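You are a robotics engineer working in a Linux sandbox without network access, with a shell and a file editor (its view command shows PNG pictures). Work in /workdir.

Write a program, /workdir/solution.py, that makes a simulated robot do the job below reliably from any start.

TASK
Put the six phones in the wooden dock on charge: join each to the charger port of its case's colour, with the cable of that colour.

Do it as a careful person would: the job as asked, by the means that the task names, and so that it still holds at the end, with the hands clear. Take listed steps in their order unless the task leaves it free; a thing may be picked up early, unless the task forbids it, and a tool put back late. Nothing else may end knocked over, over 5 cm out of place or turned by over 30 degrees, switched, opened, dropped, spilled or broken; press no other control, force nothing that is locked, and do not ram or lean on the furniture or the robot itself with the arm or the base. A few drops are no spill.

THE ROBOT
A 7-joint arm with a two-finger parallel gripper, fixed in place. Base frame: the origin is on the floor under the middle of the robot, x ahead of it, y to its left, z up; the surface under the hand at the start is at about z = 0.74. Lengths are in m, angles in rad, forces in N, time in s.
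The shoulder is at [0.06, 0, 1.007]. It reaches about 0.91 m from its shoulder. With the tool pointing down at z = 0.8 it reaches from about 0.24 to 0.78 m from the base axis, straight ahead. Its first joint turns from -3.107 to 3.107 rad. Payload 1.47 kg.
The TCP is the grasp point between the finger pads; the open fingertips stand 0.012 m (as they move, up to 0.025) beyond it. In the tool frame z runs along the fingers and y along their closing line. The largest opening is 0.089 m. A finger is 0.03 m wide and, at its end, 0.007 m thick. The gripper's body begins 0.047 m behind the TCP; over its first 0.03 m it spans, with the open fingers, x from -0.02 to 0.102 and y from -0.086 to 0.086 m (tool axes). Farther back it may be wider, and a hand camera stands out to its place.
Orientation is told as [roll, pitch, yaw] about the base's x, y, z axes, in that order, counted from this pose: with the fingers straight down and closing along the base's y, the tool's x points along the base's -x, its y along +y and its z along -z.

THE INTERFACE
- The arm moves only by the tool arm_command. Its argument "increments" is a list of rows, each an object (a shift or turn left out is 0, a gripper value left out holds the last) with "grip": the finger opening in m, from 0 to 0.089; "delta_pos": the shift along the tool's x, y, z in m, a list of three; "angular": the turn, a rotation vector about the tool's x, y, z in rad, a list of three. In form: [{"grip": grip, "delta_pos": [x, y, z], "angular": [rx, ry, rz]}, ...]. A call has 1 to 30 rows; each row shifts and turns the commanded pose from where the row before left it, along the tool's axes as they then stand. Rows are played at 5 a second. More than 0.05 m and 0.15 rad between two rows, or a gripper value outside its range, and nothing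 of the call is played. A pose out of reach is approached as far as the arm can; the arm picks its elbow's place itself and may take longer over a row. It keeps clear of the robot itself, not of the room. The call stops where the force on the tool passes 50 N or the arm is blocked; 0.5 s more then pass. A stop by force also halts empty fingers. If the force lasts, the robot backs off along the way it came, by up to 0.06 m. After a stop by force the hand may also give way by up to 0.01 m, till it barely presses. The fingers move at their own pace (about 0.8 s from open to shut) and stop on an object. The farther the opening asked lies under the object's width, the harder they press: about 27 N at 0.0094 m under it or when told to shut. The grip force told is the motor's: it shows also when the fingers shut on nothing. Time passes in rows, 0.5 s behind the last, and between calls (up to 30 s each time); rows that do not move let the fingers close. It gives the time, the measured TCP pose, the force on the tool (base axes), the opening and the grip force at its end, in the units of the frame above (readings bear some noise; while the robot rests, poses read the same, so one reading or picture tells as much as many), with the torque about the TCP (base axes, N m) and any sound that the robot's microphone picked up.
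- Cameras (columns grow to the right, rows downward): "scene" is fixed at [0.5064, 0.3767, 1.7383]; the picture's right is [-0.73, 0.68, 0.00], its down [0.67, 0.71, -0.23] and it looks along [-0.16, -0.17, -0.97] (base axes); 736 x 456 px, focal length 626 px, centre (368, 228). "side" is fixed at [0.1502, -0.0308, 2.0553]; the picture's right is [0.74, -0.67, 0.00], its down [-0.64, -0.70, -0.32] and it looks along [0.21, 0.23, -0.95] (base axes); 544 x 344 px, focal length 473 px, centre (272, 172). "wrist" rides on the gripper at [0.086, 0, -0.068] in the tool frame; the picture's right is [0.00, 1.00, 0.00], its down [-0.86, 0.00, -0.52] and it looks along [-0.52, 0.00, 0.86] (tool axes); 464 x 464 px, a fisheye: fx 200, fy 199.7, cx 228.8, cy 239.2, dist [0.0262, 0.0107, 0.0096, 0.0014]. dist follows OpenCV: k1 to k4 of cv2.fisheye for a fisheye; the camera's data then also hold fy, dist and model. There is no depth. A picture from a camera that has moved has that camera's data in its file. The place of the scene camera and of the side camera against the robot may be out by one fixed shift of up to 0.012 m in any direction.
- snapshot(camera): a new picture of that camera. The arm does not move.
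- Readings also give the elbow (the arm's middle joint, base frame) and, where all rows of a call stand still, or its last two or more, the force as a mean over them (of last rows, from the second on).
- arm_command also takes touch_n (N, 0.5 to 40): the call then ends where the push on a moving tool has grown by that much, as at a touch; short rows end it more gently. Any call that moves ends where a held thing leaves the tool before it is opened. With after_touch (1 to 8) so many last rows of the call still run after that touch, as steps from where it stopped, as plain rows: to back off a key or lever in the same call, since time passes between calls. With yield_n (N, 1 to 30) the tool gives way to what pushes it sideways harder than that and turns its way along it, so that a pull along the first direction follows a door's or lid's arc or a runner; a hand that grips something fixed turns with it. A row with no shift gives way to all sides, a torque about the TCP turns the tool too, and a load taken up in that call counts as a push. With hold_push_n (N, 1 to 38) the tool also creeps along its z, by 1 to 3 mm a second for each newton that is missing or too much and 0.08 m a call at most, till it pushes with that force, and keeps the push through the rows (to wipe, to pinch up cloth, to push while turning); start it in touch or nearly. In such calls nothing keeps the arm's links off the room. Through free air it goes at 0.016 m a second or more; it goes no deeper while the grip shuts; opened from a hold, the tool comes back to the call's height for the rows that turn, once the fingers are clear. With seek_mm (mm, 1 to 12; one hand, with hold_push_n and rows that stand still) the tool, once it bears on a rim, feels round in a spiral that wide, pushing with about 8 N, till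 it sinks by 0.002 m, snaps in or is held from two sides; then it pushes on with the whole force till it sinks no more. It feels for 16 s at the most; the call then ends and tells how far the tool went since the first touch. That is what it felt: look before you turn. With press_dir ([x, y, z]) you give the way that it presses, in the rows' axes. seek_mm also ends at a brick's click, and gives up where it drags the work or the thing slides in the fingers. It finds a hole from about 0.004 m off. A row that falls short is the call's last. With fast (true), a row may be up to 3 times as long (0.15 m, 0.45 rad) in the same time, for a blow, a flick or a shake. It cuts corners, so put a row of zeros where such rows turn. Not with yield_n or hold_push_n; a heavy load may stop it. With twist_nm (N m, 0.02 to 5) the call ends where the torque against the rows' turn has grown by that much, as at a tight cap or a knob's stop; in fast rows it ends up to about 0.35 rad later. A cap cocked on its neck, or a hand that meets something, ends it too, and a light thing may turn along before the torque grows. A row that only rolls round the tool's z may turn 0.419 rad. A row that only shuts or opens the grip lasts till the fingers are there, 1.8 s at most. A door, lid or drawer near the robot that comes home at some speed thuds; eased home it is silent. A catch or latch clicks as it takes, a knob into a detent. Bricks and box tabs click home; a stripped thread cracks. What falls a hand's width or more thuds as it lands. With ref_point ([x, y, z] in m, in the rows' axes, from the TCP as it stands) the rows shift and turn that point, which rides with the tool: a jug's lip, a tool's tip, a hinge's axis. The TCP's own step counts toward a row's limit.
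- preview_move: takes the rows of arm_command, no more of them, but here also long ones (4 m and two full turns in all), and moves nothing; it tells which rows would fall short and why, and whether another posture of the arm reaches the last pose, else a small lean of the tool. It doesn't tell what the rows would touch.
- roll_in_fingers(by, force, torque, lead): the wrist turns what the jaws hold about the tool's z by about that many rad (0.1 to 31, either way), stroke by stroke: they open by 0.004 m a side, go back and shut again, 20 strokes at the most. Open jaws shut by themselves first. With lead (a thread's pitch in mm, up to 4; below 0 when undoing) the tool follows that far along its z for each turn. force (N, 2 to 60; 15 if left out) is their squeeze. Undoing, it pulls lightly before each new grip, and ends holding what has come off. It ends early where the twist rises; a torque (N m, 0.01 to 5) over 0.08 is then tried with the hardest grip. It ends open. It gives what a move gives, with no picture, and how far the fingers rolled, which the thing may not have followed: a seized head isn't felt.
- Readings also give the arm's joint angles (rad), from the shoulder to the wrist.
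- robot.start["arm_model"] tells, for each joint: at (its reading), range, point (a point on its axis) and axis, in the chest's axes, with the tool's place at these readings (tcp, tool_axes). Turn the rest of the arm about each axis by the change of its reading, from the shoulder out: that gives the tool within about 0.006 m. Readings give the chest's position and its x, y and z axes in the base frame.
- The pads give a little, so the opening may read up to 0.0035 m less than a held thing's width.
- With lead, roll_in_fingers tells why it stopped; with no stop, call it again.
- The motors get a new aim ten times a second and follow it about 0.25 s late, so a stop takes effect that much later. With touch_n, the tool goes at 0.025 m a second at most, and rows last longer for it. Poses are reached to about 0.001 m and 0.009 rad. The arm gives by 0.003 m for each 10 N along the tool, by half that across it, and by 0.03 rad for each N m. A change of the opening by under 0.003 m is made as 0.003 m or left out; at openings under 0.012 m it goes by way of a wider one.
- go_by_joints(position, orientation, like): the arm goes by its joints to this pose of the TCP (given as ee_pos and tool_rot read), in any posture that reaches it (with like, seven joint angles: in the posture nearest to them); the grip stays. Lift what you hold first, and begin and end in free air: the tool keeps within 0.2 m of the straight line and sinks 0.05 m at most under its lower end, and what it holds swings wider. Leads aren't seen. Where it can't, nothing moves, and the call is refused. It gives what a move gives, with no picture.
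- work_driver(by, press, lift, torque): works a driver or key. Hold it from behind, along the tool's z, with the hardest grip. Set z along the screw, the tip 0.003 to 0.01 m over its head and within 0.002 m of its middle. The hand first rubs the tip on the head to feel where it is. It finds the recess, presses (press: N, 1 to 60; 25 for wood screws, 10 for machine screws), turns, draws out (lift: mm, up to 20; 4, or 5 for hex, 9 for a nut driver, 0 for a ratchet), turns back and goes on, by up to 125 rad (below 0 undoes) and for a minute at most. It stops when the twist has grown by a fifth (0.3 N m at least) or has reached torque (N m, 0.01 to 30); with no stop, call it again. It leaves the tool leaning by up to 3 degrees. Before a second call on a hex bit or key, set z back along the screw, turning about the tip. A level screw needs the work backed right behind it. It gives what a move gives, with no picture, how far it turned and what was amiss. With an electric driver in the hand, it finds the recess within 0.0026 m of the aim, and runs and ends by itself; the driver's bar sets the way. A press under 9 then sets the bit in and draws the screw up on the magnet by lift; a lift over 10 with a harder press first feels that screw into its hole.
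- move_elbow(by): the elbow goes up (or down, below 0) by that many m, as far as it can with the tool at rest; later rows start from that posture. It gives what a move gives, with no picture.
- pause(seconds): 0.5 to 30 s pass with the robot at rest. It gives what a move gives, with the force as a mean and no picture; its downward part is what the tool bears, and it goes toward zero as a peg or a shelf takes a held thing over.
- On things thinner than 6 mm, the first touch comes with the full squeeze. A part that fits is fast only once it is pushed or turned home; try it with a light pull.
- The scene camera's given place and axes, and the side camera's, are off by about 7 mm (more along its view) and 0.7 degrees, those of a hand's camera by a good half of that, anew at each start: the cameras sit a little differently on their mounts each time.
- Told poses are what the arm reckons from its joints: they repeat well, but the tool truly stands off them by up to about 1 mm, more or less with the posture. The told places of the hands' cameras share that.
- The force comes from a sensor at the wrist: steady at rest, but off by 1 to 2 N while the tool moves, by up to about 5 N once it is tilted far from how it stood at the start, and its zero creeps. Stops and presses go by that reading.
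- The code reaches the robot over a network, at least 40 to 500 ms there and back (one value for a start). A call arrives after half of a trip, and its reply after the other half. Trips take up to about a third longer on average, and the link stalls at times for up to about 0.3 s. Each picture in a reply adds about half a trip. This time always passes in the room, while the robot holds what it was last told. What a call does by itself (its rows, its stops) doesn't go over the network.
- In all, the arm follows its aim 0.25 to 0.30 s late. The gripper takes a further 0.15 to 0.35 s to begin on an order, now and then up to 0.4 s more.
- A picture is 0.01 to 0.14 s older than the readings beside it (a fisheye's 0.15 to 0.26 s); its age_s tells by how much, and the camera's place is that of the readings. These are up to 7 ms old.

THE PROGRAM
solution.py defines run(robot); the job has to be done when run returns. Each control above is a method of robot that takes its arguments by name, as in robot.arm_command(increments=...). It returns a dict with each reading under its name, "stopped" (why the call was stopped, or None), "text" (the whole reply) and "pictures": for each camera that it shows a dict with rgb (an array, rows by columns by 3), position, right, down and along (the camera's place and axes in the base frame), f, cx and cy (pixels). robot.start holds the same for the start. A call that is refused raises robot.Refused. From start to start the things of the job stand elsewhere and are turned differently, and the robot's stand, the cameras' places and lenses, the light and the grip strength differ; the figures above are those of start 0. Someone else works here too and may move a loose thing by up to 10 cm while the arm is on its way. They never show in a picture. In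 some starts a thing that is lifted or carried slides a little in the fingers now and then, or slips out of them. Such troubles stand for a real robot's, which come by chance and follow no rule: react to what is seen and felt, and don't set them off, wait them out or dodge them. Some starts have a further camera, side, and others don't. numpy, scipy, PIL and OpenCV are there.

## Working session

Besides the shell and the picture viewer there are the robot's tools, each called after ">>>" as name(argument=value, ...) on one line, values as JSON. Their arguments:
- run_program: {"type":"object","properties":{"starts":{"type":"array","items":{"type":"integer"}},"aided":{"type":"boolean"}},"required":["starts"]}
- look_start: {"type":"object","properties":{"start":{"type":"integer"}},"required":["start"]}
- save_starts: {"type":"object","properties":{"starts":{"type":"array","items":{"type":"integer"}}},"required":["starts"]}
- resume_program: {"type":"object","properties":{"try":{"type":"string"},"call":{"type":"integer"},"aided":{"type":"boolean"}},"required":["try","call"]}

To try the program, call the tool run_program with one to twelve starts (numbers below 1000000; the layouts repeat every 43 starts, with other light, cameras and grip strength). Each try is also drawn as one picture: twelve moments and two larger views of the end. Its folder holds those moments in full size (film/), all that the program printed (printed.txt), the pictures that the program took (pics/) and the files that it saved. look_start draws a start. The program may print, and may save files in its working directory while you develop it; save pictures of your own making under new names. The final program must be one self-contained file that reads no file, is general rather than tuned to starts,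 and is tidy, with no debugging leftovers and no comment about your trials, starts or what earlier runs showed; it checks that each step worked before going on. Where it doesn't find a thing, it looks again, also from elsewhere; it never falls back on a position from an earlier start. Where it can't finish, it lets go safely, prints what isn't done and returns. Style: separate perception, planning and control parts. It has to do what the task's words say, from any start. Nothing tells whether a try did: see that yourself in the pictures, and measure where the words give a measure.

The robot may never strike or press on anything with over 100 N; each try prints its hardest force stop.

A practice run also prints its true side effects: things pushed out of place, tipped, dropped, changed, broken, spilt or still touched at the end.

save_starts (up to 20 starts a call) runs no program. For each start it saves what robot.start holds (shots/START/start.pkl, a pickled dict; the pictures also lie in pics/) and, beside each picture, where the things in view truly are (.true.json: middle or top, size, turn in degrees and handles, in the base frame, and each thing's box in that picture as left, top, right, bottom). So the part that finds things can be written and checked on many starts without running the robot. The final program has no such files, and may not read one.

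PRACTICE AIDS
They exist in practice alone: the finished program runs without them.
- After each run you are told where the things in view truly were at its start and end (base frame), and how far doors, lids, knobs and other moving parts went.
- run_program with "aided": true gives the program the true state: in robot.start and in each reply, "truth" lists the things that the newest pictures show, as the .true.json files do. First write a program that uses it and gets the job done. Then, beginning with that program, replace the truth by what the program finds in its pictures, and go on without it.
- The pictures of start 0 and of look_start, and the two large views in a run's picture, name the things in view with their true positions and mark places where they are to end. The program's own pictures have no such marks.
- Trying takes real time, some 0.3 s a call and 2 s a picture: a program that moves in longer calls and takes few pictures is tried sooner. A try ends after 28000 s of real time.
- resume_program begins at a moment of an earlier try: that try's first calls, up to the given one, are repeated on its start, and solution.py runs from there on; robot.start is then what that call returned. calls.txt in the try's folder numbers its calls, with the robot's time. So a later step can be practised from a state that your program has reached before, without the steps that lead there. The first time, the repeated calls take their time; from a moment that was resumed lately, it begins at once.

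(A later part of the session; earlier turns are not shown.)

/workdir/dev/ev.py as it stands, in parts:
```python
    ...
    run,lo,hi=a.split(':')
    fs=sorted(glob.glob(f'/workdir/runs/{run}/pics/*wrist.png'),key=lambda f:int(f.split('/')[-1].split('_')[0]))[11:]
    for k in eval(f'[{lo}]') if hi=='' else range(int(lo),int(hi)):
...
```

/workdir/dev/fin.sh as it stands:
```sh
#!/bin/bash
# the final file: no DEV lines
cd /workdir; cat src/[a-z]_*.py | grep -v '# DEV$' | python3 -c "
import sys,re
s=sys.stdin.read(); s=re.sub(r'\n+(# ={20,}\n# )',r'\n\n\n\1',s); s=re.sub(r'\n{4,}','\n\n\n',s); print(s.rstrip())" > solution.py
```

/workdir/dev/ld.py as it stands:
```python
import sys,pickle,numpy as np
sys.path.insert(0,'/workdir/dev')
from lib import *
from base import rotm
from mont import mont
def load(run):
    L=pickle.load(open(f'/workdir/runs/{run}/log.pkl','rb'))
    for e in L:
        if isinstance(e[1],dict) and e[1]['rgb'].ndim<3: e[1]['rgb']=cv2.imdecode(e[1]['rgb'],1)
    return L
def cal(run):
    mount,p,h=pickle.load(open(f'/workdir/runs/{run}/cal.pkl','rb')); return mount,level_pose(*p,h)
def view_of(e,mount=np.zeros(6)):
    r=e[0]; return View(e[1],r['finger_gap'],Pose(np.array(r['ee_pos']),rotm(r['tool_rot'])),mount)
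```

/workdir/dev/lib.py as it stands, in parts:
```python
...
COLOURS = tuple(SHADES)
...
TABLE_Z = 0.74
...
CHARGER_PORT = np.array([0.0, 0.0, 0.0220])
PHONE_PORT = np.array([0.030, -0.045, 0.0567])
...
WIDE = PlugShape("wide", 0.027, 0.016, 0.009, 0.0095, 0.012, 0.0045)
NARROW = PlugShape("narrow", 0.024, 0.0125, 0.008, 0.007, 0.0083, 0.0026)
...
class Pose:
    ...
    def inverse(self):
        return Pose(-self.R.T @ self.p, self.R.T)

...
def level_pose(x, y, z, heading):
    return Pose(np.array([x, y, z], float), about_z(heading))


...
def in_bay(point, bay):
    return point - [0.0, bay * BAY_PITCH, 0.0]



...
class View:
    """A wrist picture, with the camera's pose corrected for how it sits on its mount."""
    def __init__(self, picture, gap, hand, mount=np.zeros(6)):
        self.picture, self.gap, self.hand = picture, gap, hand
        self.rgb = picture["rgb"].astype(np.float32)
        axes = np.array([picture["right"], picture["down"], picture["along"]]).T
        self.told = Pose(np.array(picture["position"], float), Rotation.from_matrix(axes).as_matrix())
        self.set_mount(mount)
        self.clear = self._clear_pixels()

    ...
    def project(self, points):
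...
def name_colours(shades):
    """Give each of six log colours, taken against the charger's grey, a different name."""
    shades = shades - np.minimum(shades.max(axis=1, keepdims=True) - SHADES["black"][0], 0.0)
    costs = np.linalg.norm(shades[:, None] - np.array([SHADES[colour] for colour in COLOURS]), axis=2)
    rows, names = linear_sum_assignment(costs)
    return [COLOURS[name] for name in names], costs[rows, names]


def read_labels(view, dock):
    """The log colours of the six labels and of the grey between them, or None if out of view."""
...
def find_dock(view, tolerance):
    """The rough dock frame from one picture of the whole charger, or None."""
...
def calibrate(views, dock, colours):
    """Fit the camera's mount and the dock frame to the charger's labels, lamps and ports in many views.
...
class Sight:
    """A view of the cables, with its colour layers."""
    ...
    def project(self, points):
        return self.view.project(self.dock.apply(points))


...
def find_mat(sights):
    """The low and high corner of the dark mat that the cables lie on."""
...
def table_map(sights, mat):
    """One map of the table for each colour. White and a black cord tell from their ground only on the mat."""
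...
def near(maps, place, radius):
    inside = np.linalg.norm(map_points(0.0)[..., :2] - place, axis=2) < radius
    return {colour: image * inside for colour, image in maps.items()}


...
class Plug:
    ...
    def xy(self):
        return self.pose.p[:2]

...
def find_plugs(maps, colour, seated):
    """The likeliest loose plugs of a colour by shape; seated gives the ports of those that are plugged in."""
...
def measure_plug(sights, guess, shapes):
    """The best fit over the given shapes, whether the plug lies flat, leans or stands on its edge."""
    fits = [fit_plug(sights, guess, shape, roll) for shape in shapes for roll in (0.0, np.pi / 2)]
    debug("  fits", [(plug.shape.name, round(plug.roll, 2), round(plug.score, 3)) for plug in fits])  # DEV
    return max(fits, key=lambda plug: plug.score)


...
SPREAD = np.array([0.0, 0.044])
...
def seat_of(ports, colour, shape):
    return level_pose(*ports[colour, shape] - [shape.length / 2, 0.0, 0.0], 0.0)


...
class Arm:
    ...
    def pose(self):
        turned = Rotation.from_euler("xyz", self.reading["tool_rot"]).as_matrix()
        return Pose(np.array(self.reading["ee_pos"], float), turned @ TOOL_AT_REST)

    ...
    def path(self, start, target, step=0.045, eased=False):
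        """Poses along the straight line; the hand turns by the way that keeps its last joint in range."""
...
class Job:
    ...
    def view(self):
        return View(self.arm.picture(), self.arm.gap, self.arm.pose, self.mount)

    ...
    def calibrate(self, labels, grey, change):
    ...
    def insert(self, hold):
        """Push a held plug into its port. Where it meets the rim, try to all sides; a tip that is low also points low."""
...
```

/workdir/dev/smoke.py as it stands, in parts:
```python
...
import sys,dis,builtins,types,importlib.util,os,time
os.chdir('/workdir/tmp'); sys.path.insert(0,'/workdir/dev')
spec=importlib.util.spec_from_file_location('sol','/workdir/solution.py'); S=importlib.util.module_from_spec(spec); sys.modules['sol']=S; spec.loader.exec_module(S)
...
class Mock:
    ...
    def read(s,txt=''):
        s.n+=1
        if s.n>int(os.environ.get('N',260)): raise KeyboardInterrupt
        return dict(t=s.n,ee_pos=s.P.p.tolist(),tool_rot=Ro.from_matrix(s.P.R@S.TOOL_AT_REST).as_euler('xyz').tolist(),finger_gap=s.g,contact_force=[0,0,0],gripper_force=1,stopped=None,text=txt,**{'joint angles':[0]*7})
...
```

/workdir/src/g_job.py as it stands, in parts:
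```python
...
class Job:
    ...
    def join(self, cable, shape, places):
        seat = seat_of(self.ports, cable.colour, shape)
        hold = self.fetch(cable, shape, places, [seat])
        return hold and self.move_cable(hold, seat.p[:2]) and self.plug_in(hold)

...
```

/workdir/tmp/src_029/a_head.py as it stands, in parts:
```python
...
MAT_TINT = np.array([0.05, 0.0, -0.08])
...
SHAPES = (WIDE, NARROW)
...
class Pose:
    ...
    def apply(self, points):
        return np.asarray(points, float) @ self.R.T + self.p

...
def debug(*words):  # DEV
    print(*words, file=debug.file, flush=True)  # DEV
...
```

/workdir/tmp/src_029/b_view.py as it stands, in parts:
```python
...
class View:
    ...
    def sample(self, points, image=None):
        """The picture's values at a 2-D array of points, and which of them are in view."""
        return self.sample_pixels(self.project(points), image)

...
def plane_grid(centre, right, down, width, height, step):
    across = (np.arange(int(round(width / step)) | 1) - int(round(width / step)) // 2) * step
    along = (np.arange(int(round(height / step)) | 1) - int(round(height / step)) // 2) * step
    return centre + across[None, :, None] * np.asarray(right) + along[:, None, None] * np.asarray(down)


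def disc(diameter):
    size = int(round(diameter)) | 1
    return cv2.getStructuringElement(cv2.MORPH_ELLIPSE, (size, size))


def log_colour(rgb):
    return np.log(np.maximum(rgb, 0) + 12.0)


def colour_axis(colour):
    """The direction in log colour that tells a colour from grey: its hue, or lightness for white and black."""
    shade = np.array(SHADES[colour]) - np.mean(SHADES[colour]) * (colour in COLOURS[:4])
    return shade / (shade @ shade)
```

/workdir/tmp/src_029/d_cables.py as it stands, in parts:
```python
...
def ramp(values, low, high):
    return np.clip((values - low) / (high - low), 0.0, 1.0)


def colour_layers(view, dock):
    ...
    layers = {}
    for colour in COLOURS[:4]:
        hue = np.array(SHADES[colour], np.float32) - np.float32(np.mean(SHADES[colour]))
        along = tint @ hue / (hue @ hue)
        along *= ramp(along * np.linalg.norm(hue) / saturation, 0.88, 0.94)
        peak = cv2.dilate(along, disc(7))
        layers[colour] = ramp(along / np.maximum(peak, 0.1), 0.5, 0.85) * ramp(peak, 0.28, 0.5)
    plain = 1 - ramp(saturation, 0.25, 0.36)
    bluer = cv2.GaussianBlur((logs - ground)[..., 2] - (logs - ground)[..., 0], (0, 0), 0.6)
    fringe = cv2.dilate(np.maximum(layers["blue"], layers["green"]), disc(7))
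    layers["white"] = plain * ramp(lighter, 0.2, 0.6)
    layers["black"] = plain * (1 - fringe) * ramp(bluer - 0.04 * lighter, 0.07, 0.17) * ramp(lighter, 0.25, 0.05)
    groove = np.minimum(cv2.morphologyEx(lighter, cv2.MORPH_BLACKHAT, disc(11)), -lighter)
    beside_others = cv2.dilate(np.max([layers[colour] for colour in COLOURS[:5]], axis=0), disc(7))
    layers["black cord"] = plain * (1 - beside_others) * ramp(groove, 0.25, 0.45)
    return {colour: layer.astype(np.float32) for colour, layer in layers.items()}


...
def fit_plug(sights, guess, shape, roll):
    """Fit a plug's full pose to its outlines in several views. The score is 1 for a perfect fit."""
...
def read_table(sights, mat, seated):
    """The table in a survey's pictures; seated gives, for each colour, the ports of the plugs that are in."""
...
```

View /workdir/tmp/m.png

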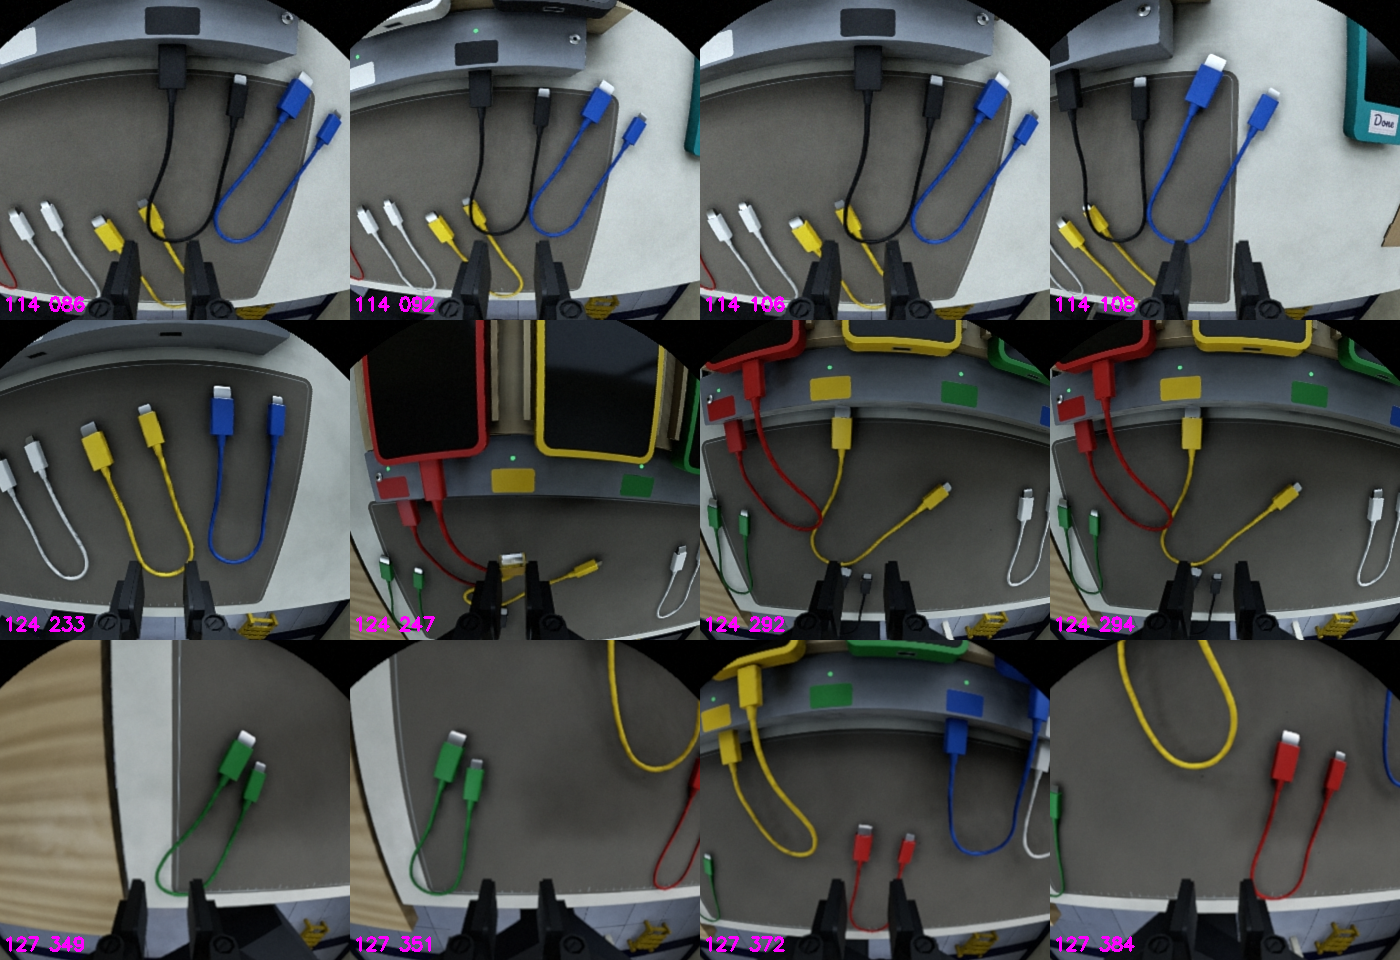

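```bash
cd /workdir; bash -c 'cat src/[a-z]_*.py > dev/lib.py'; cat runs/029_start114/pics/086_wrist.json; echo; cat > dev/off.py <<'E'
"""Offline views from a try's saved pictures."""
import sys,glob,json,cv2,numpy as np
sys.path.insert(0,'/workdir/dev')
from lib import *
import lib
CAM=Pose(np.array([0.086,0,-0.068]),np.array([[0,1,0],[-0.857,0,-0.515],[-0.515,0,0.857]]).T)
def files(run): return sorted(glob.glob(f'/workdir/runs/{run}/pics/*wrist.png'),key=lambda f:int(f.split('/')[-1].split('_')[0]))
def load(f,gap,mount=np.zeros(6)):
    d=json.load(open(f[:-3]+'json')); d['rgb']=cv2.imread(f)[:,:,::-1].copy()
    cam=Pose(np.array(d['position']),Rotation.from_matrix(np.array([d['right'],d['down'],d['along']]).T).as_matrix())
    return View(d,gap,cam@Pose(CAM.p,Rotation.from_matrix(CAM.R).as_matrix()).inverse(),mount)
def setup(run):
    fs=files(run); ov=load(fs[2],0.089); dock=find_dock(ov,0.7); labels,grey=read_labels(ov,dock)
    views=[load(f,0.02) for f in fs[3:11]]; names=name_colours(labels-grey)[0]
    mount,dock=calibrate(views,dock,names); dock=level_pose(*dock.p[:2],TABLE_Z,dock.heading)
    ports={}
    for c in COLOURS: ports[c,WIDE]=in_bay(CHARGER_PORT,names.index(c)); ports[c,NARROW]=in_bay(PHONE_PORT,names.index(c))
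    return fs[11:],mount,dock,ports
E
cat > dev/t40.py <<'E'
from off import *
fs,mount,dock,ports=setup('029_start114')
mat=find_mat([Sight(load(f,0.089,mount),dock) for f in fs[:4]]); print(mat)
ims=[]
place=seat_of(ports,'black',WIDE).p[:2]-SPREAD-[0.015,0]
for k in (7,14,len(fs)-9):
    sights=[Sight(load(f,0.026,mount),dock) for f in fs[k:k+2]]
    maps=near(table_map(sights,mat),place,0.075)
    found=find_plugs(maps,'black',{WIDE:ports['black',WIDE]}); print(k,fs[k][-14:],[(p.xy.round(4),p.score) for p in found.values()])
    for g in found.values():
        p=measure_plug(sights,g,[NARROW]); print(p.pose.p.round(4),p.score,p.roll,p.pitch)
    row=[]
    for s in sights:
        c=s.project(np.array([*place,0.004])).astype(int)
        a=s.view.rgb[c[1]-45:c[1]+35,c[0]-40:c[0]+40,::-1]*2; b=s.layers['black'][c[1]-45:c[1]+35,c[0]-40:c[0]+40]
        row+=[a.clip(0,255),np.dstack([b*255]*3)]
    ims.append(np.hstack(row))
cv2.imwrite('/workdir/tmp/m.png',cv2.resize(np.vstack(ims).astype(np.uint8),None,fx=3.5,fy=3.5,interpolation=cv2.INTER_NEAREST))
E
cd dev; python3 t40.py
```

```text
{"position": [0.6862, 0.0841, 0.8921], "right": [0.7045, -0.7097, -0.0018], "down": [-0.6049, -0.6018, 0.5215], "along": [-0.3712, -0.3664, -0.8532], "f": 200.0, "cx": 228.8, "cy": 239.2, "fy": 199.7, "dist": [0.0262, 0.0107, 0.0096, 0.0014], "model": "fisheye", "age_s": 0.212}
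dock cost 0.25567681889145066
calibrate 12 [0.29 1.05] [ 0.0036  0.0013  0.0044 -0.0082  0.0077  0.0032  0.3973  0.4235  0.7404
  0.7816]
calibrate 14 [0.37 1.43] [ 0.004   0.001   0.0043 -0.0105  0.0062  0.0028  0.3971  0.4234  0.7406
  0.783 ]
calibrate 31 [0.24 0.4 ] [ 3.400e-03  2.200e-03  4.400e-03 -3.300e-03  9.500e-03  2.000e-04
  3.965e-01  4.231e-01  7.403e-01  7.836e-01]
calibrate 31 [0.22 0.39] [ 0.0035  0.0021  0.0045 -0.0033  0.0089  0.      0.3965  0.4231  0.7403
  0.7836]
(array([-0.254, -0.564]), array([-0.018,  0.064]))
7 /086_wrist.png [(array([-0.0302, -0.4963]), 0.7560983111138848)]
  fits [('narrow', 0.44, 0.875), ('narrow', 1.5, 0.876)]
[-0.0295 -0.4961  0.0049] 0.8756474044149928 1.5047325220053738 0.01194530127196569
14 /106_wrist.png [(array([-0.0302, -0.4963]), 0.6890583325177426)]
  fits [('narrow', -0.46, 0.795), ('narrow', -1.47, 0.847)]
[-0.0295 -0.496   0.0058] 0.8466742606308876 -1.466032305235741 0.0549939928709009
78 /526_wrist.png [(array([-0.03 , -0.498]), 0.9079889329954898)]
  fits [('narrow', -0.13, 0.97), ('narrow', -1.54, 0.866)]
[-0.0268 -0.4984  0.0054] 0.97012848772759 -0.13049472555250285 0.06507823852972278
```

View /workdir/tmp/m.png

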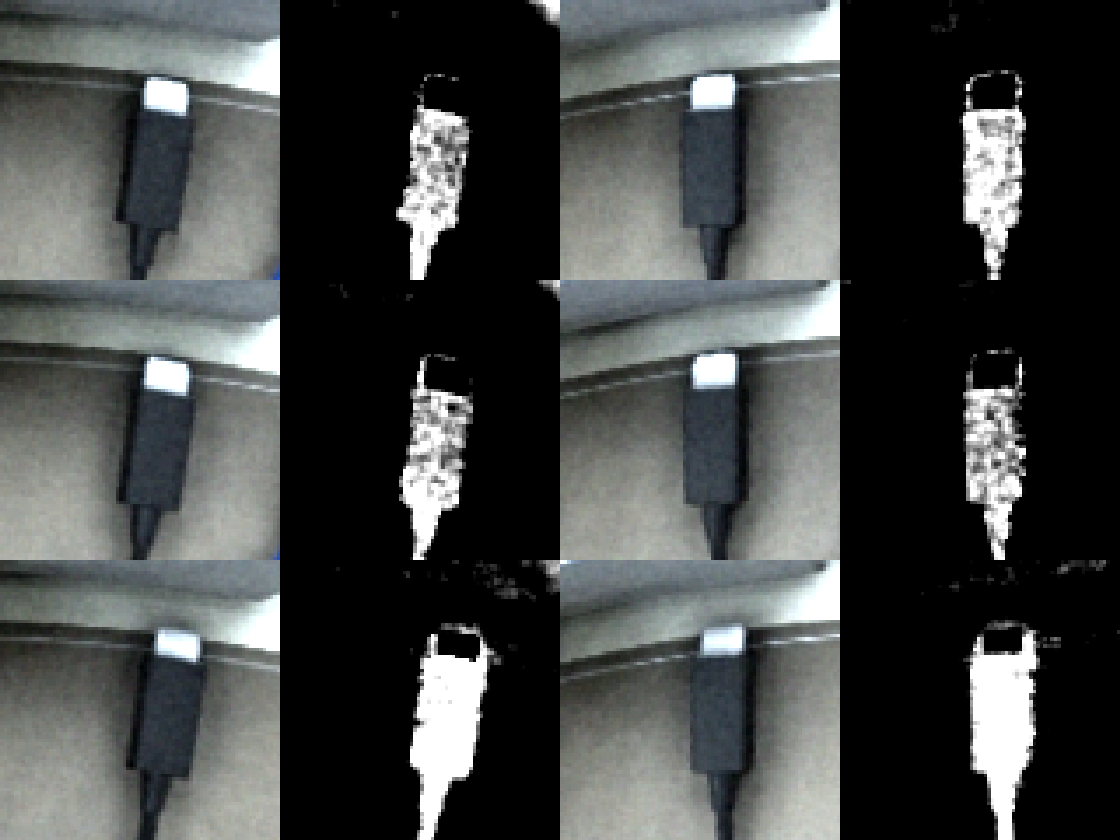

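```bash
cd /workdir/dev; nproc; cat > t41.py <<'E'
import os; os.environ['OMP_NUM_THREADS']='1'; os.environ['OPENBLAS_NUM_THREADS']='1'
from off import *
import pickle,io,multiprocessing as mp
cv2.setNumThreads(1)
old=lib.colour_layers
def new(view,dock):
    L=old(view,dock)
    patch=plane_grid(np.array([-0.14,-0.26,0.0]),[1,0,0],[0,1,0],0.2,0.56,0.004)
    rgb,seen=view.sample(dock.apply(patch)); mat=np.median(rgb[seen],axis=0)
    filled=np.where(view.clear[...,None]>0,np.minimum(view.rgb,1.35*mat),mat)
    ground=cv2.medianBlur(filled[::2,::2].clip(0,255).astype(np.uint8),55)
    ground=log_colour(cv2.resize(ground.astype(np.float32),filled.shape[1::-1]))
    lighter=(log_colour(view.rgb)-ground).mean(axis=2)
    L['black']=np.maximum(L['black'],cv2.morphologyEx(L['black'],cv2.MORPH_CLOSE,disc(5))*ramp(-lighter,0.1,0.3)).astype(np.float32)
    return L
def work(run):
    lib.debug.file=io.StringIO()
    fs,mount,dock,ports=setup(run); out=[]
    zs=[json.load(open(f[:-3]+'json'))['position'][2]-0.74 for f in fs]
    lib.colour_layers=old
    mat=find_mat([Sight(load(f,0.089,mount),dock) for f in fs[:4]])
    res=[]
    for fn in (old,new):
        lib.colour_layers=fn
        t=read_table([Sight(load(f,0.089,mount),dock) for f in fs[:4]],mat,{c:{} for c in COLOURS})
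        res.append({s.name:(p.xy,p.score) for s,p in t.cables['black'].plugs.items()})
    out.append(('survey',res))
    k=0
    while k<len(fs)-1:
        if 0.1515<zs[k]<0.1538 and 0.1515<zs[k+1]<0.1538:
            views=[load(f,0.026,mount) for f in fs[k:k+2]]
            place=np.mean([dock.inverse().apply(v.hand.p)[:2] for v in views],axis=0)+[0.075,0]
            res=[]
            for fn in (old,new):
                lib.colour_layers=fn
                sights=[Sight(v,dock) for v in views]
                seated={WIDE:ports['black',WIDE]} if place[0]>-0.05 and abs(place[1]-ports['black',NARROW][1])<0.01 else {}
                found=find_plugs(near(table_map(sights,mat),place,0.075),'black',seated)
                g=min(found.values(),key=lambda p:np.linalg.norm(p.xy-place),default=None)
                if g is None or np.linalg.norm(g.xy-place)>0.022: res.append(None); continue
                fits=[fit_plug(sights,g,s,r) for s in SHAPES if s not in seated for r in (0,np.pi/2)]
                p=max(fits,key=lambda p:p.score)
                res.append((p.shape.name,p.pose.p,p.pose.heading,p.roll,p.score,max([q.score for q in fits if not q.lies_flat],default=0)))
            if any(res): out.append((k,res))
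            k+=2
        else: k+=1
    return run,out
if __name__=='__main__':
    runs=sorted(os.path.basename(r) for r in glob.glob('/workdir/runs/029_*')+glob.glob('/workdir/runs/030_*'))
    with mp.Pool(min(os.cpu_count(),8)) as P: R=P.map(work,runs)
    pickle.dump(R,open('/workdir/tmp/t41.pkl','wb'))
    for run,out in R:
        s=run[-3:]
        for k,(a,b) in out:
            if k=='survey': s+=' S '+' '.join('%.2f>%.2f(%.1f)'%(a[n][1],b[n][1],1000*np.linalg.norm(a[n][0]-b[n][0])) if n in a and n in b else 'MISS' for n in ('wide','narrow'))
            elif a and b: s+=' | %s%s %.2f/%.2f>%.2f/%.2f d%.1f r%.2f>%.2f'%(a[0][0],b[0][0],a[4],a[5],b[4],b[5],1000*np.linalg.norm(a[1]-b[1]),a[3],b[3])
            else: s+=' | one-sided %s'%([bool(a),bool(b)])
        print(s)
E
timeout 570 python3 t41.py
```

```text
2
113 S 0.88>0.88(0.0) 0.87>0.87(0.2) | ww 0.98/0.80>0.98/0.80 d0.1 r0.05>0.03 | ww 0.97/0.82>0.97/0.82 d0.2 r0.20>0.16 | nn 0.97/0.90>0.98/0.90 d0.1 r0.25>0.25
114 S 0.94>0.94(0.0) 0.95>0.95(0.0) | ww 0.98/0.80>0.98/0.80 d0.2 r0.13>0.10 | nn 0.88/0.88>0.94/0.92 d0.3 r1.50>0.43 | nn 0.85/0.85>0.93/0.93 d0.3 r-1.47>-1.50 | nn 0.97/0.87>0.97/0.86 d0.1 r-0.13>-0.07
115 S 0.92>0.92(0.0) 0.97>0.97(0.0) | ww 0.97/0.78>0.97/0.78 d0.1 r0.17>0.15 | ww 0.98/0.81>0.98/0.81 d0.1 r0.17>0.16 | nn 0.97/0.86>0.97/0.85 d0.1 r-0.22>-0.16
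116 S 0.93>0.93(0.0) 0.88>0.88(0.0) | ww 0.97/0.85>0.97/0.84 d0.1 r-0.27>-0.27 | nn 0.96/0.92>0.96/0.91 d0.2 r0.28>-0.38
117 S 0.96>0.95(0.0) 0.94>0.94(0.0) | ww 0.98/0.80>0.98/0.80 d0.1 r0.08>0.09 | nn 0.98/0.85>0.98/0.84 d0.1 r-0.00>0.00
118 S 0.96>0.96(0.0) 0.94>0.94(0.0) | ww 0.97/0.79>0.97/0.79 d0.1 r0.09>0.07 | ww 0.97/0.79>0.97/0.79 d0.1 r0.01>0.02 | nn 0.97/0.88>0.98/0.87 d0.1 r-0.00>-0.00
119 S 0.95>0.95(0.0) 0.94>0.94(0.0) | ww 0.98/0.80>0.98/0.80 d0.1 r0.20>0.20 | one-sided [True, False] | ww 0.97/0.83>0.97/0.83 d0.1 r0.23>0.20 | nn 0.95/0.88>0.96/0.87 d0.2 r-0.29>-0.23
120 S 0.94>0.94(0.0) 0.91>0.92(0.0) | ww 0.97/0.82>0.97/0.82 d0.1 r0.30>0.27 | nn 0.96/0.90>0.98/0.89 d0.2 r0.17>-0.27
121 S 0.91>0.91(0.0) 0.86>0.88(0.3) | ww 0.94/0.85>0.96/0.85 d0.2 r0.26>0.24 | nn 0.96/0.87>0.97/0.86 d0.3 r-0.31>-0.16
122 S 0.91>0.92(0.2) 0.91>0.92(0.0) | ww 0.96/0.84>0.96/0.84 d0.1 r0.24>0.24 | ww 0.96/0.82>0.96/0.81 d0.4 r0.17>0.11 | nn 0.94/0.83>0.95/0.83 d0.1 r-0.00>-0.01
123 S 0.95>0.94(0.5) 0.93>0.93(0.0) | ww 0.96/0.86>0.96/0.86 d0.0 r0.30>0.29 | nn 0.97/0.90>0.98/0.89 d0.1 r0.22>0.19
124 S 0.90>0.88(0.0) 0.87>0.86(0.0) | ww 0.97/0.76>0.97/0.76 d0.5 r0.09>0.08 | ww 0.96/0.72>0.96/0.71 d0.3 r0.10>0.10 | ww 0.95/0.74>0.94/0.74 d0.1 r-0.06>-0.05 | nn 0.96/0.85>0.96/0.84 d0.1 r0.17>0.11
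125 S 0.90>0.92(0.3) 0.91>0.92(0.0) | ww 0.96/0.81>0.97/0.80 d0.4 r0.14>0.01 | nn 0.97/0.85>0.98/0.84 d0.3 r0.04>-0.08
126 S 0.90>0.89(0.0) 0.84>0.84(0.0) | ww 0.98/0.82>0.98/0.82 d0.0 r0.17>0.16 | nn 0.97/0.88>0.98/0.88 d0.0 r0.17>0.14
127 S 0.94>0.93(0.0) 0.94>0.94(0.0) | ww 0.98/0.81>0.98/0.81 d0.1 r0.11>0.09 | nn 0.96/0.89>0.97/0.89 d0.2 r0.31>0.25
128 S 0.93>0.93(0.0) 0.94>0.94(0.0) | ww 0.98/0.83>0.98/0.83 d0.1 r0.25>0.23 | ww 0.98/0.86>0.98/0.85 d0.1 r0.27>0.27
129 S 0.94>0.93(0.0) 0.95>0.95(0.0) | ww 0.98/0.78>0.98/0.78 d0.0 r-0.17>-0.16 | ww 0.98/0.79>0.98/0.79 d0.1 r0.06>0.05 | nn 0.97/0.88>0.97/0.87 d0.1 r-0.23>-0.19
130 S 0.87>0.86(0.0) 0.85>0.85(0.0) | ww 0.98/0.78>0.97/0.78 d0.1 r0.03>0.02 | ww 0.97/0.81>0.97/0.80 d0.4 r0.06>0.02 | nn 0.93/0.85>0.94/0.82 d0.3 r0.06>-0.05
131 S 0.92>0.92(0.0) 0.88>0.88(0.0) | ww 0.96/0.79>0.96/0.79 d0.2 r0.17>0.17 | ww 0.96/0.84>0.96/0.84 d0.1 r0.29>0.28 | nn 0.90/0.81>0.93/0.81 d0.5 r-0.17>-0.06 | ww 0.56/0.50>0.55/0.50 d0.5 r0.16>0.21
132 S 0.92>0.92(0.3) 0.87>0.88(0.7) | ww 0.97/0.85>0.97/0.85 d0.2 r0.36>0.31 | ww 0.98/0.85>0.98/0.85 d0.1 r0.30>0.29 | nn 0.96/0.90>0.97/0.90 d0.1 r0.19>-0.00
133 S 0.93>0.93(0.0) 0.94>0.94(0.0) | ww 0.98/0.80>0.98/0.79 d0.1 r0.15>0.11 | nn 0.97/0.88>0.97/0.87 d0.1 r0.21>0.17
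134 S 0.94>0.94(0.0) 0.89>0.89(0.0) | ww 0.98/0.79>0.98/0.79 d0.0 r-0.15>-0.16 | nn 0.98/0.87>0.98/0.86 d0.2 r-0.12>-0.10
135 S 0.91>0.91(0.5) 0.89>0.89(0.0) | ww 0.98/0.81>0.98/0.81 d0.1 r0.22>0.21 | ww 0.62/0.56>0.62/0.55 d0.5 r0.13>0.14 | ww 0.63/0.54>0.62/0.53 d0.4 r0.07>0.19 | ww 0.98/0.82>0.98/0.82 d0.1 r0.16>0.13 | nn 0.97/0.87>0.97/0.87 d0.1 r0.24>0.22
136 S 0.92>0.92(0.0) 0.91>0.91(0.0) | ww 0.97/0.81>0.98/0.81 d0.2 r-0.15>-0.13 | ww 0.97/0.83>0.97/0.83 d0.2 r-0.30>-0.30 | nn 0.96/0.87>0.96/0.85 d0.3 r-0.21>-0.08
```

```bash
cd /workdir/dev; cat > t42.py <<'E'
from off import *
import io; lib.debug.file=io.StringIO()
fs,mount,dock,ports=setup('029_start114')
ims=[]
for k in (7,8,14,15,78,79):
    v=load(fs[k],0.026,mount)
    patch=plane_grid(np.array([-0.14,-0.26,0.0]),[1,0,0],[0,1,0],0.2,0.56,0.004)
    rgb,seen=v.sample(dock.apply(patch)); mat=np.median(rgb[seen],axis=0)
    filled=np.where(v.clear[...,None]>0,np.minimum(v.rgb,1.35*mat),mat)
    g=cv2.medianBlur(filled[::2,::2].clip(0,255).astype(np.uint8),55); g=log_colour(cv2.resize(g.astype(np.float32),filled.shape[1::-1]))
    logs=log_colour(v.rgb); br=lambda a:a[...,2]-a[...,0]
    c=v.project(dock.apply([-0.029,-0.497,0.008])).astype(int); w=np.s_[c[1]-8:c[1]+8,c[0]-4:c[0]+4]
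    c2=v.project(dock.apply([-0.035,-0.475,0.0])).astype(int); w2=np.s_[c2[1]-8:c2[1]+8,c2[0]-3:c2[0]+3]
    t=cv2.GaussianBlur(logs,(0,0),0.6)-(log_colour(mat)-MAT_TINT); t-=t.mean(2,keepdims=True); sat=np.linalg.norm(t,axis=2)
    print(k,'mat',mat,'br mat %.3f ground %.3f plug %.3f beside %.3f lighter %.2f sat %.2f'%(br(log_colour(mat)),br(g)[w].mean(),br(logs)[w].mean(),br(logs)[w2].mean(),(logs-g)[w].mean(),sat[w].mean()))
E
python3 t42.py
```

```text
7 mat [90.455055 91.05652  87.45207 ] br mat -0.030 ground 0.094 plug 0.201 beside -0.029 lighter -0.68 sat 0.07
8 mat [95.19936 96.22752 91.84152] br mat -0.032 ground 0.072 plug 0.219 beside -0.021 lighter -0.62 sat 0.09
14 mat [96.1025  96.5986  92.93162] br mat -0.030 ground 0.090 plug 0.206 beside -0.029 lighter -0.69 sat 0.08
15 mat [94.14269 95.26925 91.11838] br mat -0.029 ground 0.086 plug 0.201 beside -0.024 lighter -0.61 sat 0.07
78 mat [88.671875 90.25794  87.38547 ] br mat -0.013 ground 0.021 plug 0.196 beside -0.022 lighter -0.76 sat 0.06
79 mat [96.52094 98.14363 94.80214] br mat -0.016 ground 0.019 plug 0.198 beside -0.021 lighter -0.64 sat 0.06
```

```bash
cd /workdir; python3 - <<'E'
def sub(p,a,b):
    s=open(p).read(); assert s.count(a)==1,(p,a,s.count(a)); open(p,'w').write(s.replace(a,b))
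sub('src/d_cables.py','''    bluer = cv2.GaussianBlur((logs - ground)[..., 2] - (logs - ground)[..., 0], (0, 0), 0.6)
''','''    ground_blueness = np.minimum(blueness(ground), blueness(log_colour(mat)) + 0.04)
    bluer = cv2.GaussianBlur(blueness(logs) - ground_blueness, (0, 0), 0.6)
''')
sub('src/b_view.py','''def colour_axis(colour):''','''def blueness(logs):
    return logs[..., 2] - logs[..., 0]


def colour_axis(colour):''')
s=open('dev/t41.py').read()
a=s.index('old=lib.colour_layers'); b=s.index('def work')
s=s[:a]+'''new=lib.colour_layers
import importlib.util
sp=importlib.util.spec_from_file_location('fin29','/workdir/tmp/final_029.py'); F=importlib.util.module_from_spec(sp); sys.modules['fin29']=F; sp.loader.exec_module(F)
old=F.colour_layers
'''+s[b:]
open('dev/t41.py','w').write(s)
E
cat src/[a-z]_*.py > dev/lib.py; cd dev; timeout 575 python3 t41.py
```

```text
113 S 0.88>0.88(0.0) 0.87>0.87(0.0) | ww 0.98/0.80>0.98/0.80 d0.0 r0.05>0.05 | ww 0.97/0.82>0.97/0.82 d0.0 r0.20>0.20 | nn 0.97/0.90>0.97/0.90 d0.0 r0.25>0.25
114 S 0.94>0.94(0.0) 0.95>0.95(0.0) | ww 0.98/0.80>0.98/0.80 d0.0 r0.13>0.13 | nn 0.88/0.88>0.97/0.86 d0.4 r1.50>0.22 | nn 0.85/0.85>0.97/0.86 d0.7 r-1.47>0.17 | nn 0.97/0.87>0.97/0.86 d0.1 r-0.13>-0.12
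115 S 0.92>0.92(0.0) 0.97>0.97(0.0) | ww 0.97/0.78>0.97/0.78 d0.0 r0.17>0.17 | ww 0.98/0.81>0.98/0.81 d0.0 r0.17>0.17 | nn 0.97/0.86>0.96/0.84 d0.1 r-0.22>-0.15
116 S 0.93>0.93(0.0) 0.88>0.88(0.0) | ww 0.97/0.85>0.97/0.85 d0.0 r-0.27>-0.27 | nn 0.96/0.92>0.96/0.88 d0.2 r0.28>0.28
117 S 0.96>0.96(0.0) 0.94>0.94(0.0) | ww 0.98/0.80>0.98/0.80 d0.0 r0.08>0.08 | nn 0.98/0.85>0.98/0.85 d0.0 r-0.00>-0.00
118 S 0.96>0.96(0.0) 0.94>0.94(0.0) | ww 0.97/0.79>0.97/0.79 d0.0 r0.09>0.09 | ww 0.97/0.79>0.97/0.79 d0.0 r0.01>0.01 | nn 0.97/0.88>0.97/0.88 d0.0 r-0.00>-0.00
119 S 0.95>0.95(0.0) 0.94>0.93(0.0) | ww 0.98/0.80>0.98/0.80 d0.0 r0.20>0.19 | ww 0.69/0.00>0.69/0.00 d0.0 r-0.48>-0.48 | ww 0.97/0.83>0.97/0.83 d0.0 r0.23>0.23 | nn 0.95/0.88>0.94/0.86 d0.1 r-0.29>-0.27
120 S 0.94>0.93(0.3) 0.91>0.91(0.0) | ww 0.97/0.82>0.97/0.82 d0.1 r0.30>0.29 | nn 0.96/0.90>0.96/0.90 d0.0 r0.17>0.16
121 S 0.91>0.91(0.0) 0.86>0.86(0.0) | ww 0.94/0.85>0.94/0.85 d0.0 r0.26>0.26 | nn 0.96/0.87>0.96/0.87 d0.0 r-0.31>-0.31
122 S 0.91>0.91(0.0) 0.91>0.91(0.0) | ww 0.96/0.84>0.96/0.84 d0.0 r0.24>0.24 | ww 0.96/0.82>0.96/0.82 d0.0 r0.17>0.17 | nn 0.94/0.83>0.94/0.83 d0.2 r-0.00>-0.00
123 S 0.95>0.95(0.0) 0.93>0.93(0.0) | ww 0.96/0.86>0.97/0.86 d0.1 r0.30>0.28 | nn 0.97/0.90>0.97/0.89 d0.1 r0.22>0.18
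124 S 0.90>0.90(0.0) 0.87>0.87(0.0) | ww 0.97/0.76>0.97/0.76 d0.0 r0.09>0.09 | ww 0.96/0.72>0.96/0.72 d0.0 r0.10>0.10 | ww 0.95/0.74>0.95/0.74 d0.0 r-0.06>-0.06 | nn 0.96/0.85>0.96/0.84 d0.0 r0.17>0.16
125 S 0.90>0.91(0.3) 0.91>0.92(0.0) | ww 0.96/0.81>0.96/0.81 d0.0 r0.14>0.14 | nn 0.97/0.85>0.97/0.85 d0.0 r0.04>0.04
126 S 0.90>0.90(0.0) 0.84>0.84(0.0) | ww 0.98/0.82>0.98/0.82 d0.0 r0.17>0.17 | nn 0.97/0.88>0.97/0.88 d0.0 r0.17>0.17
127 S 0.94>0.94(0.0) 0.94>0.94(0.0) | ww 0.98/0.81>0.98/0.81 d0.0 r0.11>0.11 | nn 0.96/0.89>0.96/0.86 d0.3 r0.31>0.24
128 S 0.93>0.93(0.0) 0.94>0.94(0.0) | ww 0.98/0.83>0.98/0.83 d0.0 r0.25>0.25 | ww 0.98/0.86>0.98/0.85 d0.0 r0.27>0.27
129 S 0.94>0.94(0.0) 0.95>0.95(0.0) | ww 0.98/0.78>0.98/0.78 d0.0 r-0.17>-0.17 | ww 0.98/0.79>0.98/0.79 d0.0 r0.06>0.06 | nn 0.97/0.88>0.97/0.88 d0.0 r-0.23>-0.23
130 S 0.87>0.87(0.1) 0.85>0.85(0.0) | ww 0.98/0.78>0.98/0.78 d0.0 r0.03>0.03 | ww 0.97/0.81>0.97/0.81 d0.0 r0.06>0.06 | nn 0.93/0.85>0.93/0.85 d0.0 r0.06>0.06
131 S 0.92>0.84(0.0) 0.88>0.88(0.0) | ww 0.96/0.79>0.95/0.79 d0.1 r0.17>0.05 | ww 0.96/0.84>0.96/0.84 d0.0 r0.29>0.29 | nn 0.90/0.81>0.84/0.72 d0.3 r-0.17>-0.02 | ww 0.56/0.50>0.56/0.50 d0.0 r0.16>0.16
132 S 0.92>0.92(0.0) 0.87>0.88(0.5) | ww 0.97/0.85>0.97/0.85 d0.0 r0.36>0.36 | ww 0.98/0.85>0.98/0.85 d0.0 r0.30>0.30 | nn 0.96/0.90>0.97/0.89 d0.2 r0.19>0.00
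133 S 0.93>0.93(0.0) 0.94>0.94(0.0) | ww 0.98/0.80>0.98/0.80 d0.0 r0.15>0.15 | nn 0.97/0.88>0.97/0.88 d0.0 r0.21>0.21
134 S 0.94>0.94(0.0) 0.89>0.89(0.0) | ww 0.98/0.79>0.98/0.79 d0.0 r-0.15>-0.15 | nn 0.98/0.87>0.98/0.86 d0.1 r-0.12>-0.10
135 S 0.91>0.91(0.0) 0.89>0.89(0.0) | ww 0.98/0.81>0.98/0.81 d0.0 r0.22>0.22 | ww 0.62/0.56>0.62/0.56 d0.0 r0.13>0.13 | ww 0.63/0.54>0.63/0.54 d0.0 r0.07>0.07 | ww 0.98/0.82>0.98/0.82 d0.0 r0.16>0.16 | nn 0.97/0.87>0.97/0.87 d0.0 r0.24>0.24
136 S 0.92>0.92(0.0) 0.91>0.91(0.0) | ww 0.97/0.81>0.97/0.81 d0.0 r-0.15>-0.15 | ww 0.97/0.83>0.97/0.83 d0.0 r-0.30>-0.30 | nn 0.96/0.87>0.95/0.84 d0.2 r-0.21>-0.00
```

```bash
cd /workdir; sed -i 's/blueness(log_colour(mat)) + 0.04)/blueness(log_colour(mat)) + 0.065)/' src/d_cables.py; cat src/[a-z]_*.py > dev/lib.py; cd dev; sed -i "s/    with mp.Pool/    runs=[r for r in runs if r[-3:] in sys.argv[1:]] or runs\n    with mp.Pool/" t41.py; timeout 575 python3 t41.py 114 131 116 127 119 130
```

```text
114 S 0.94>0.94(0.0) 0.95>0.95(0.0) | ww 0.98/0.80>0.98/0.80 d0.0 r0.13>0.13 | nn 0.88/0.88>0.96/0.89 d0.4 r1.50>0.30 | nn 0.85/0.85>0.96/0.89 d0.7 r-1.47>0.32 | nn 0.97/0.87>0.97/0.87 d0.0 r-0.13>-0.13
116 S 0.93>0.93(0.0) 0.88>0.88(0.0) | ww 0.97/0.85>0.97/0.85 d0.0 r-0.27>-0.27 | nn 0.96/0.92>0.96/0.91 d0.1 r0.28>0.28
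119 S 0.95>0.95(0.0) 0.94>0.94(0.0) | ww 0.98/0.80>0.98/0.80 d0.0 r0.20>0.20 | ww 0.69/0.00>0.69/0.00 d0.0 r-0.48>-0.48 | ww 0.97/0.83>0.97/0.83 d0.0 r0.23>0.23 | nn 0.95/0.88>0.95/0.88 d0.0 r-0.29>-0.29
127 S 0.94>0.94(0.0) 0.94>0.94(0.0) | ww 0.98/0.81>0.98/0.81 d0.0 r0.11>0.11 | nn 0.96/0.89>0.96/0.89 d0.0 r0.31>0.31
130 S 0.87>0.87(0.0) 0.85>0.85(0.0) | ww 0.98/0.78>0.98/0.78 d0.0 r0.03>0.03 | ww 0.97/0.81>0.97/0.81 d0.0 r0.06>0.06 | nn 0.93/0.85>0.93/0.85 d0.0 r0.06>0.06
131 S 0.92>0.90(0.0) 0.88>0.88(0.0) | ww 0.96/0.79>0.96/0.79 d0.0 r0.17>0.17 | ww 0.96/0.84>0.96/0.84 d0.0 r0.29>0.29 | nn 0.90/0.81>0.88/0.78 d0.4 r-0.17>-0.05 | ww 0.56/0.50>0.56/0.50 d0.0 r0.16>0.16
```

```bash
cd /workdir; bash dev/fin.sh; diff tmp/final_029.py solution.py; awk 'length>124' solution.py; grep -c "debug\|DEV" solution.py; cd dev; N=300 python3 smoke.py 2>&1 | tail -3; cd ..; rm -rf tmp/src_031; cp -r src tmp/src_031; cp solution.py tmp/final_031.py; md5sum solution.py
```

```text
198a199,202
> def blueness(logs):
>     return logs[..., 2] - logs[..., 0]
> 
> 
424c428,429
<     bluer = cv2.GaussianBlur((logs - ground)[..., 2] - (logs - ground)[..., 0], (0, 0), 0.6)
---
>     ground_blueness = np.minimum(blueness(ground), blueness(log_colour(mat)) + 0.065)
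>     bluer = cv2.GaussianBlur(blueness(logs) - ground_blueness, (0, 0), 0.6)
0
unused ['run']
cut
17.09631896018982
ae6a3057bf4b29b31371f8e8a8e23620  solution.py
```

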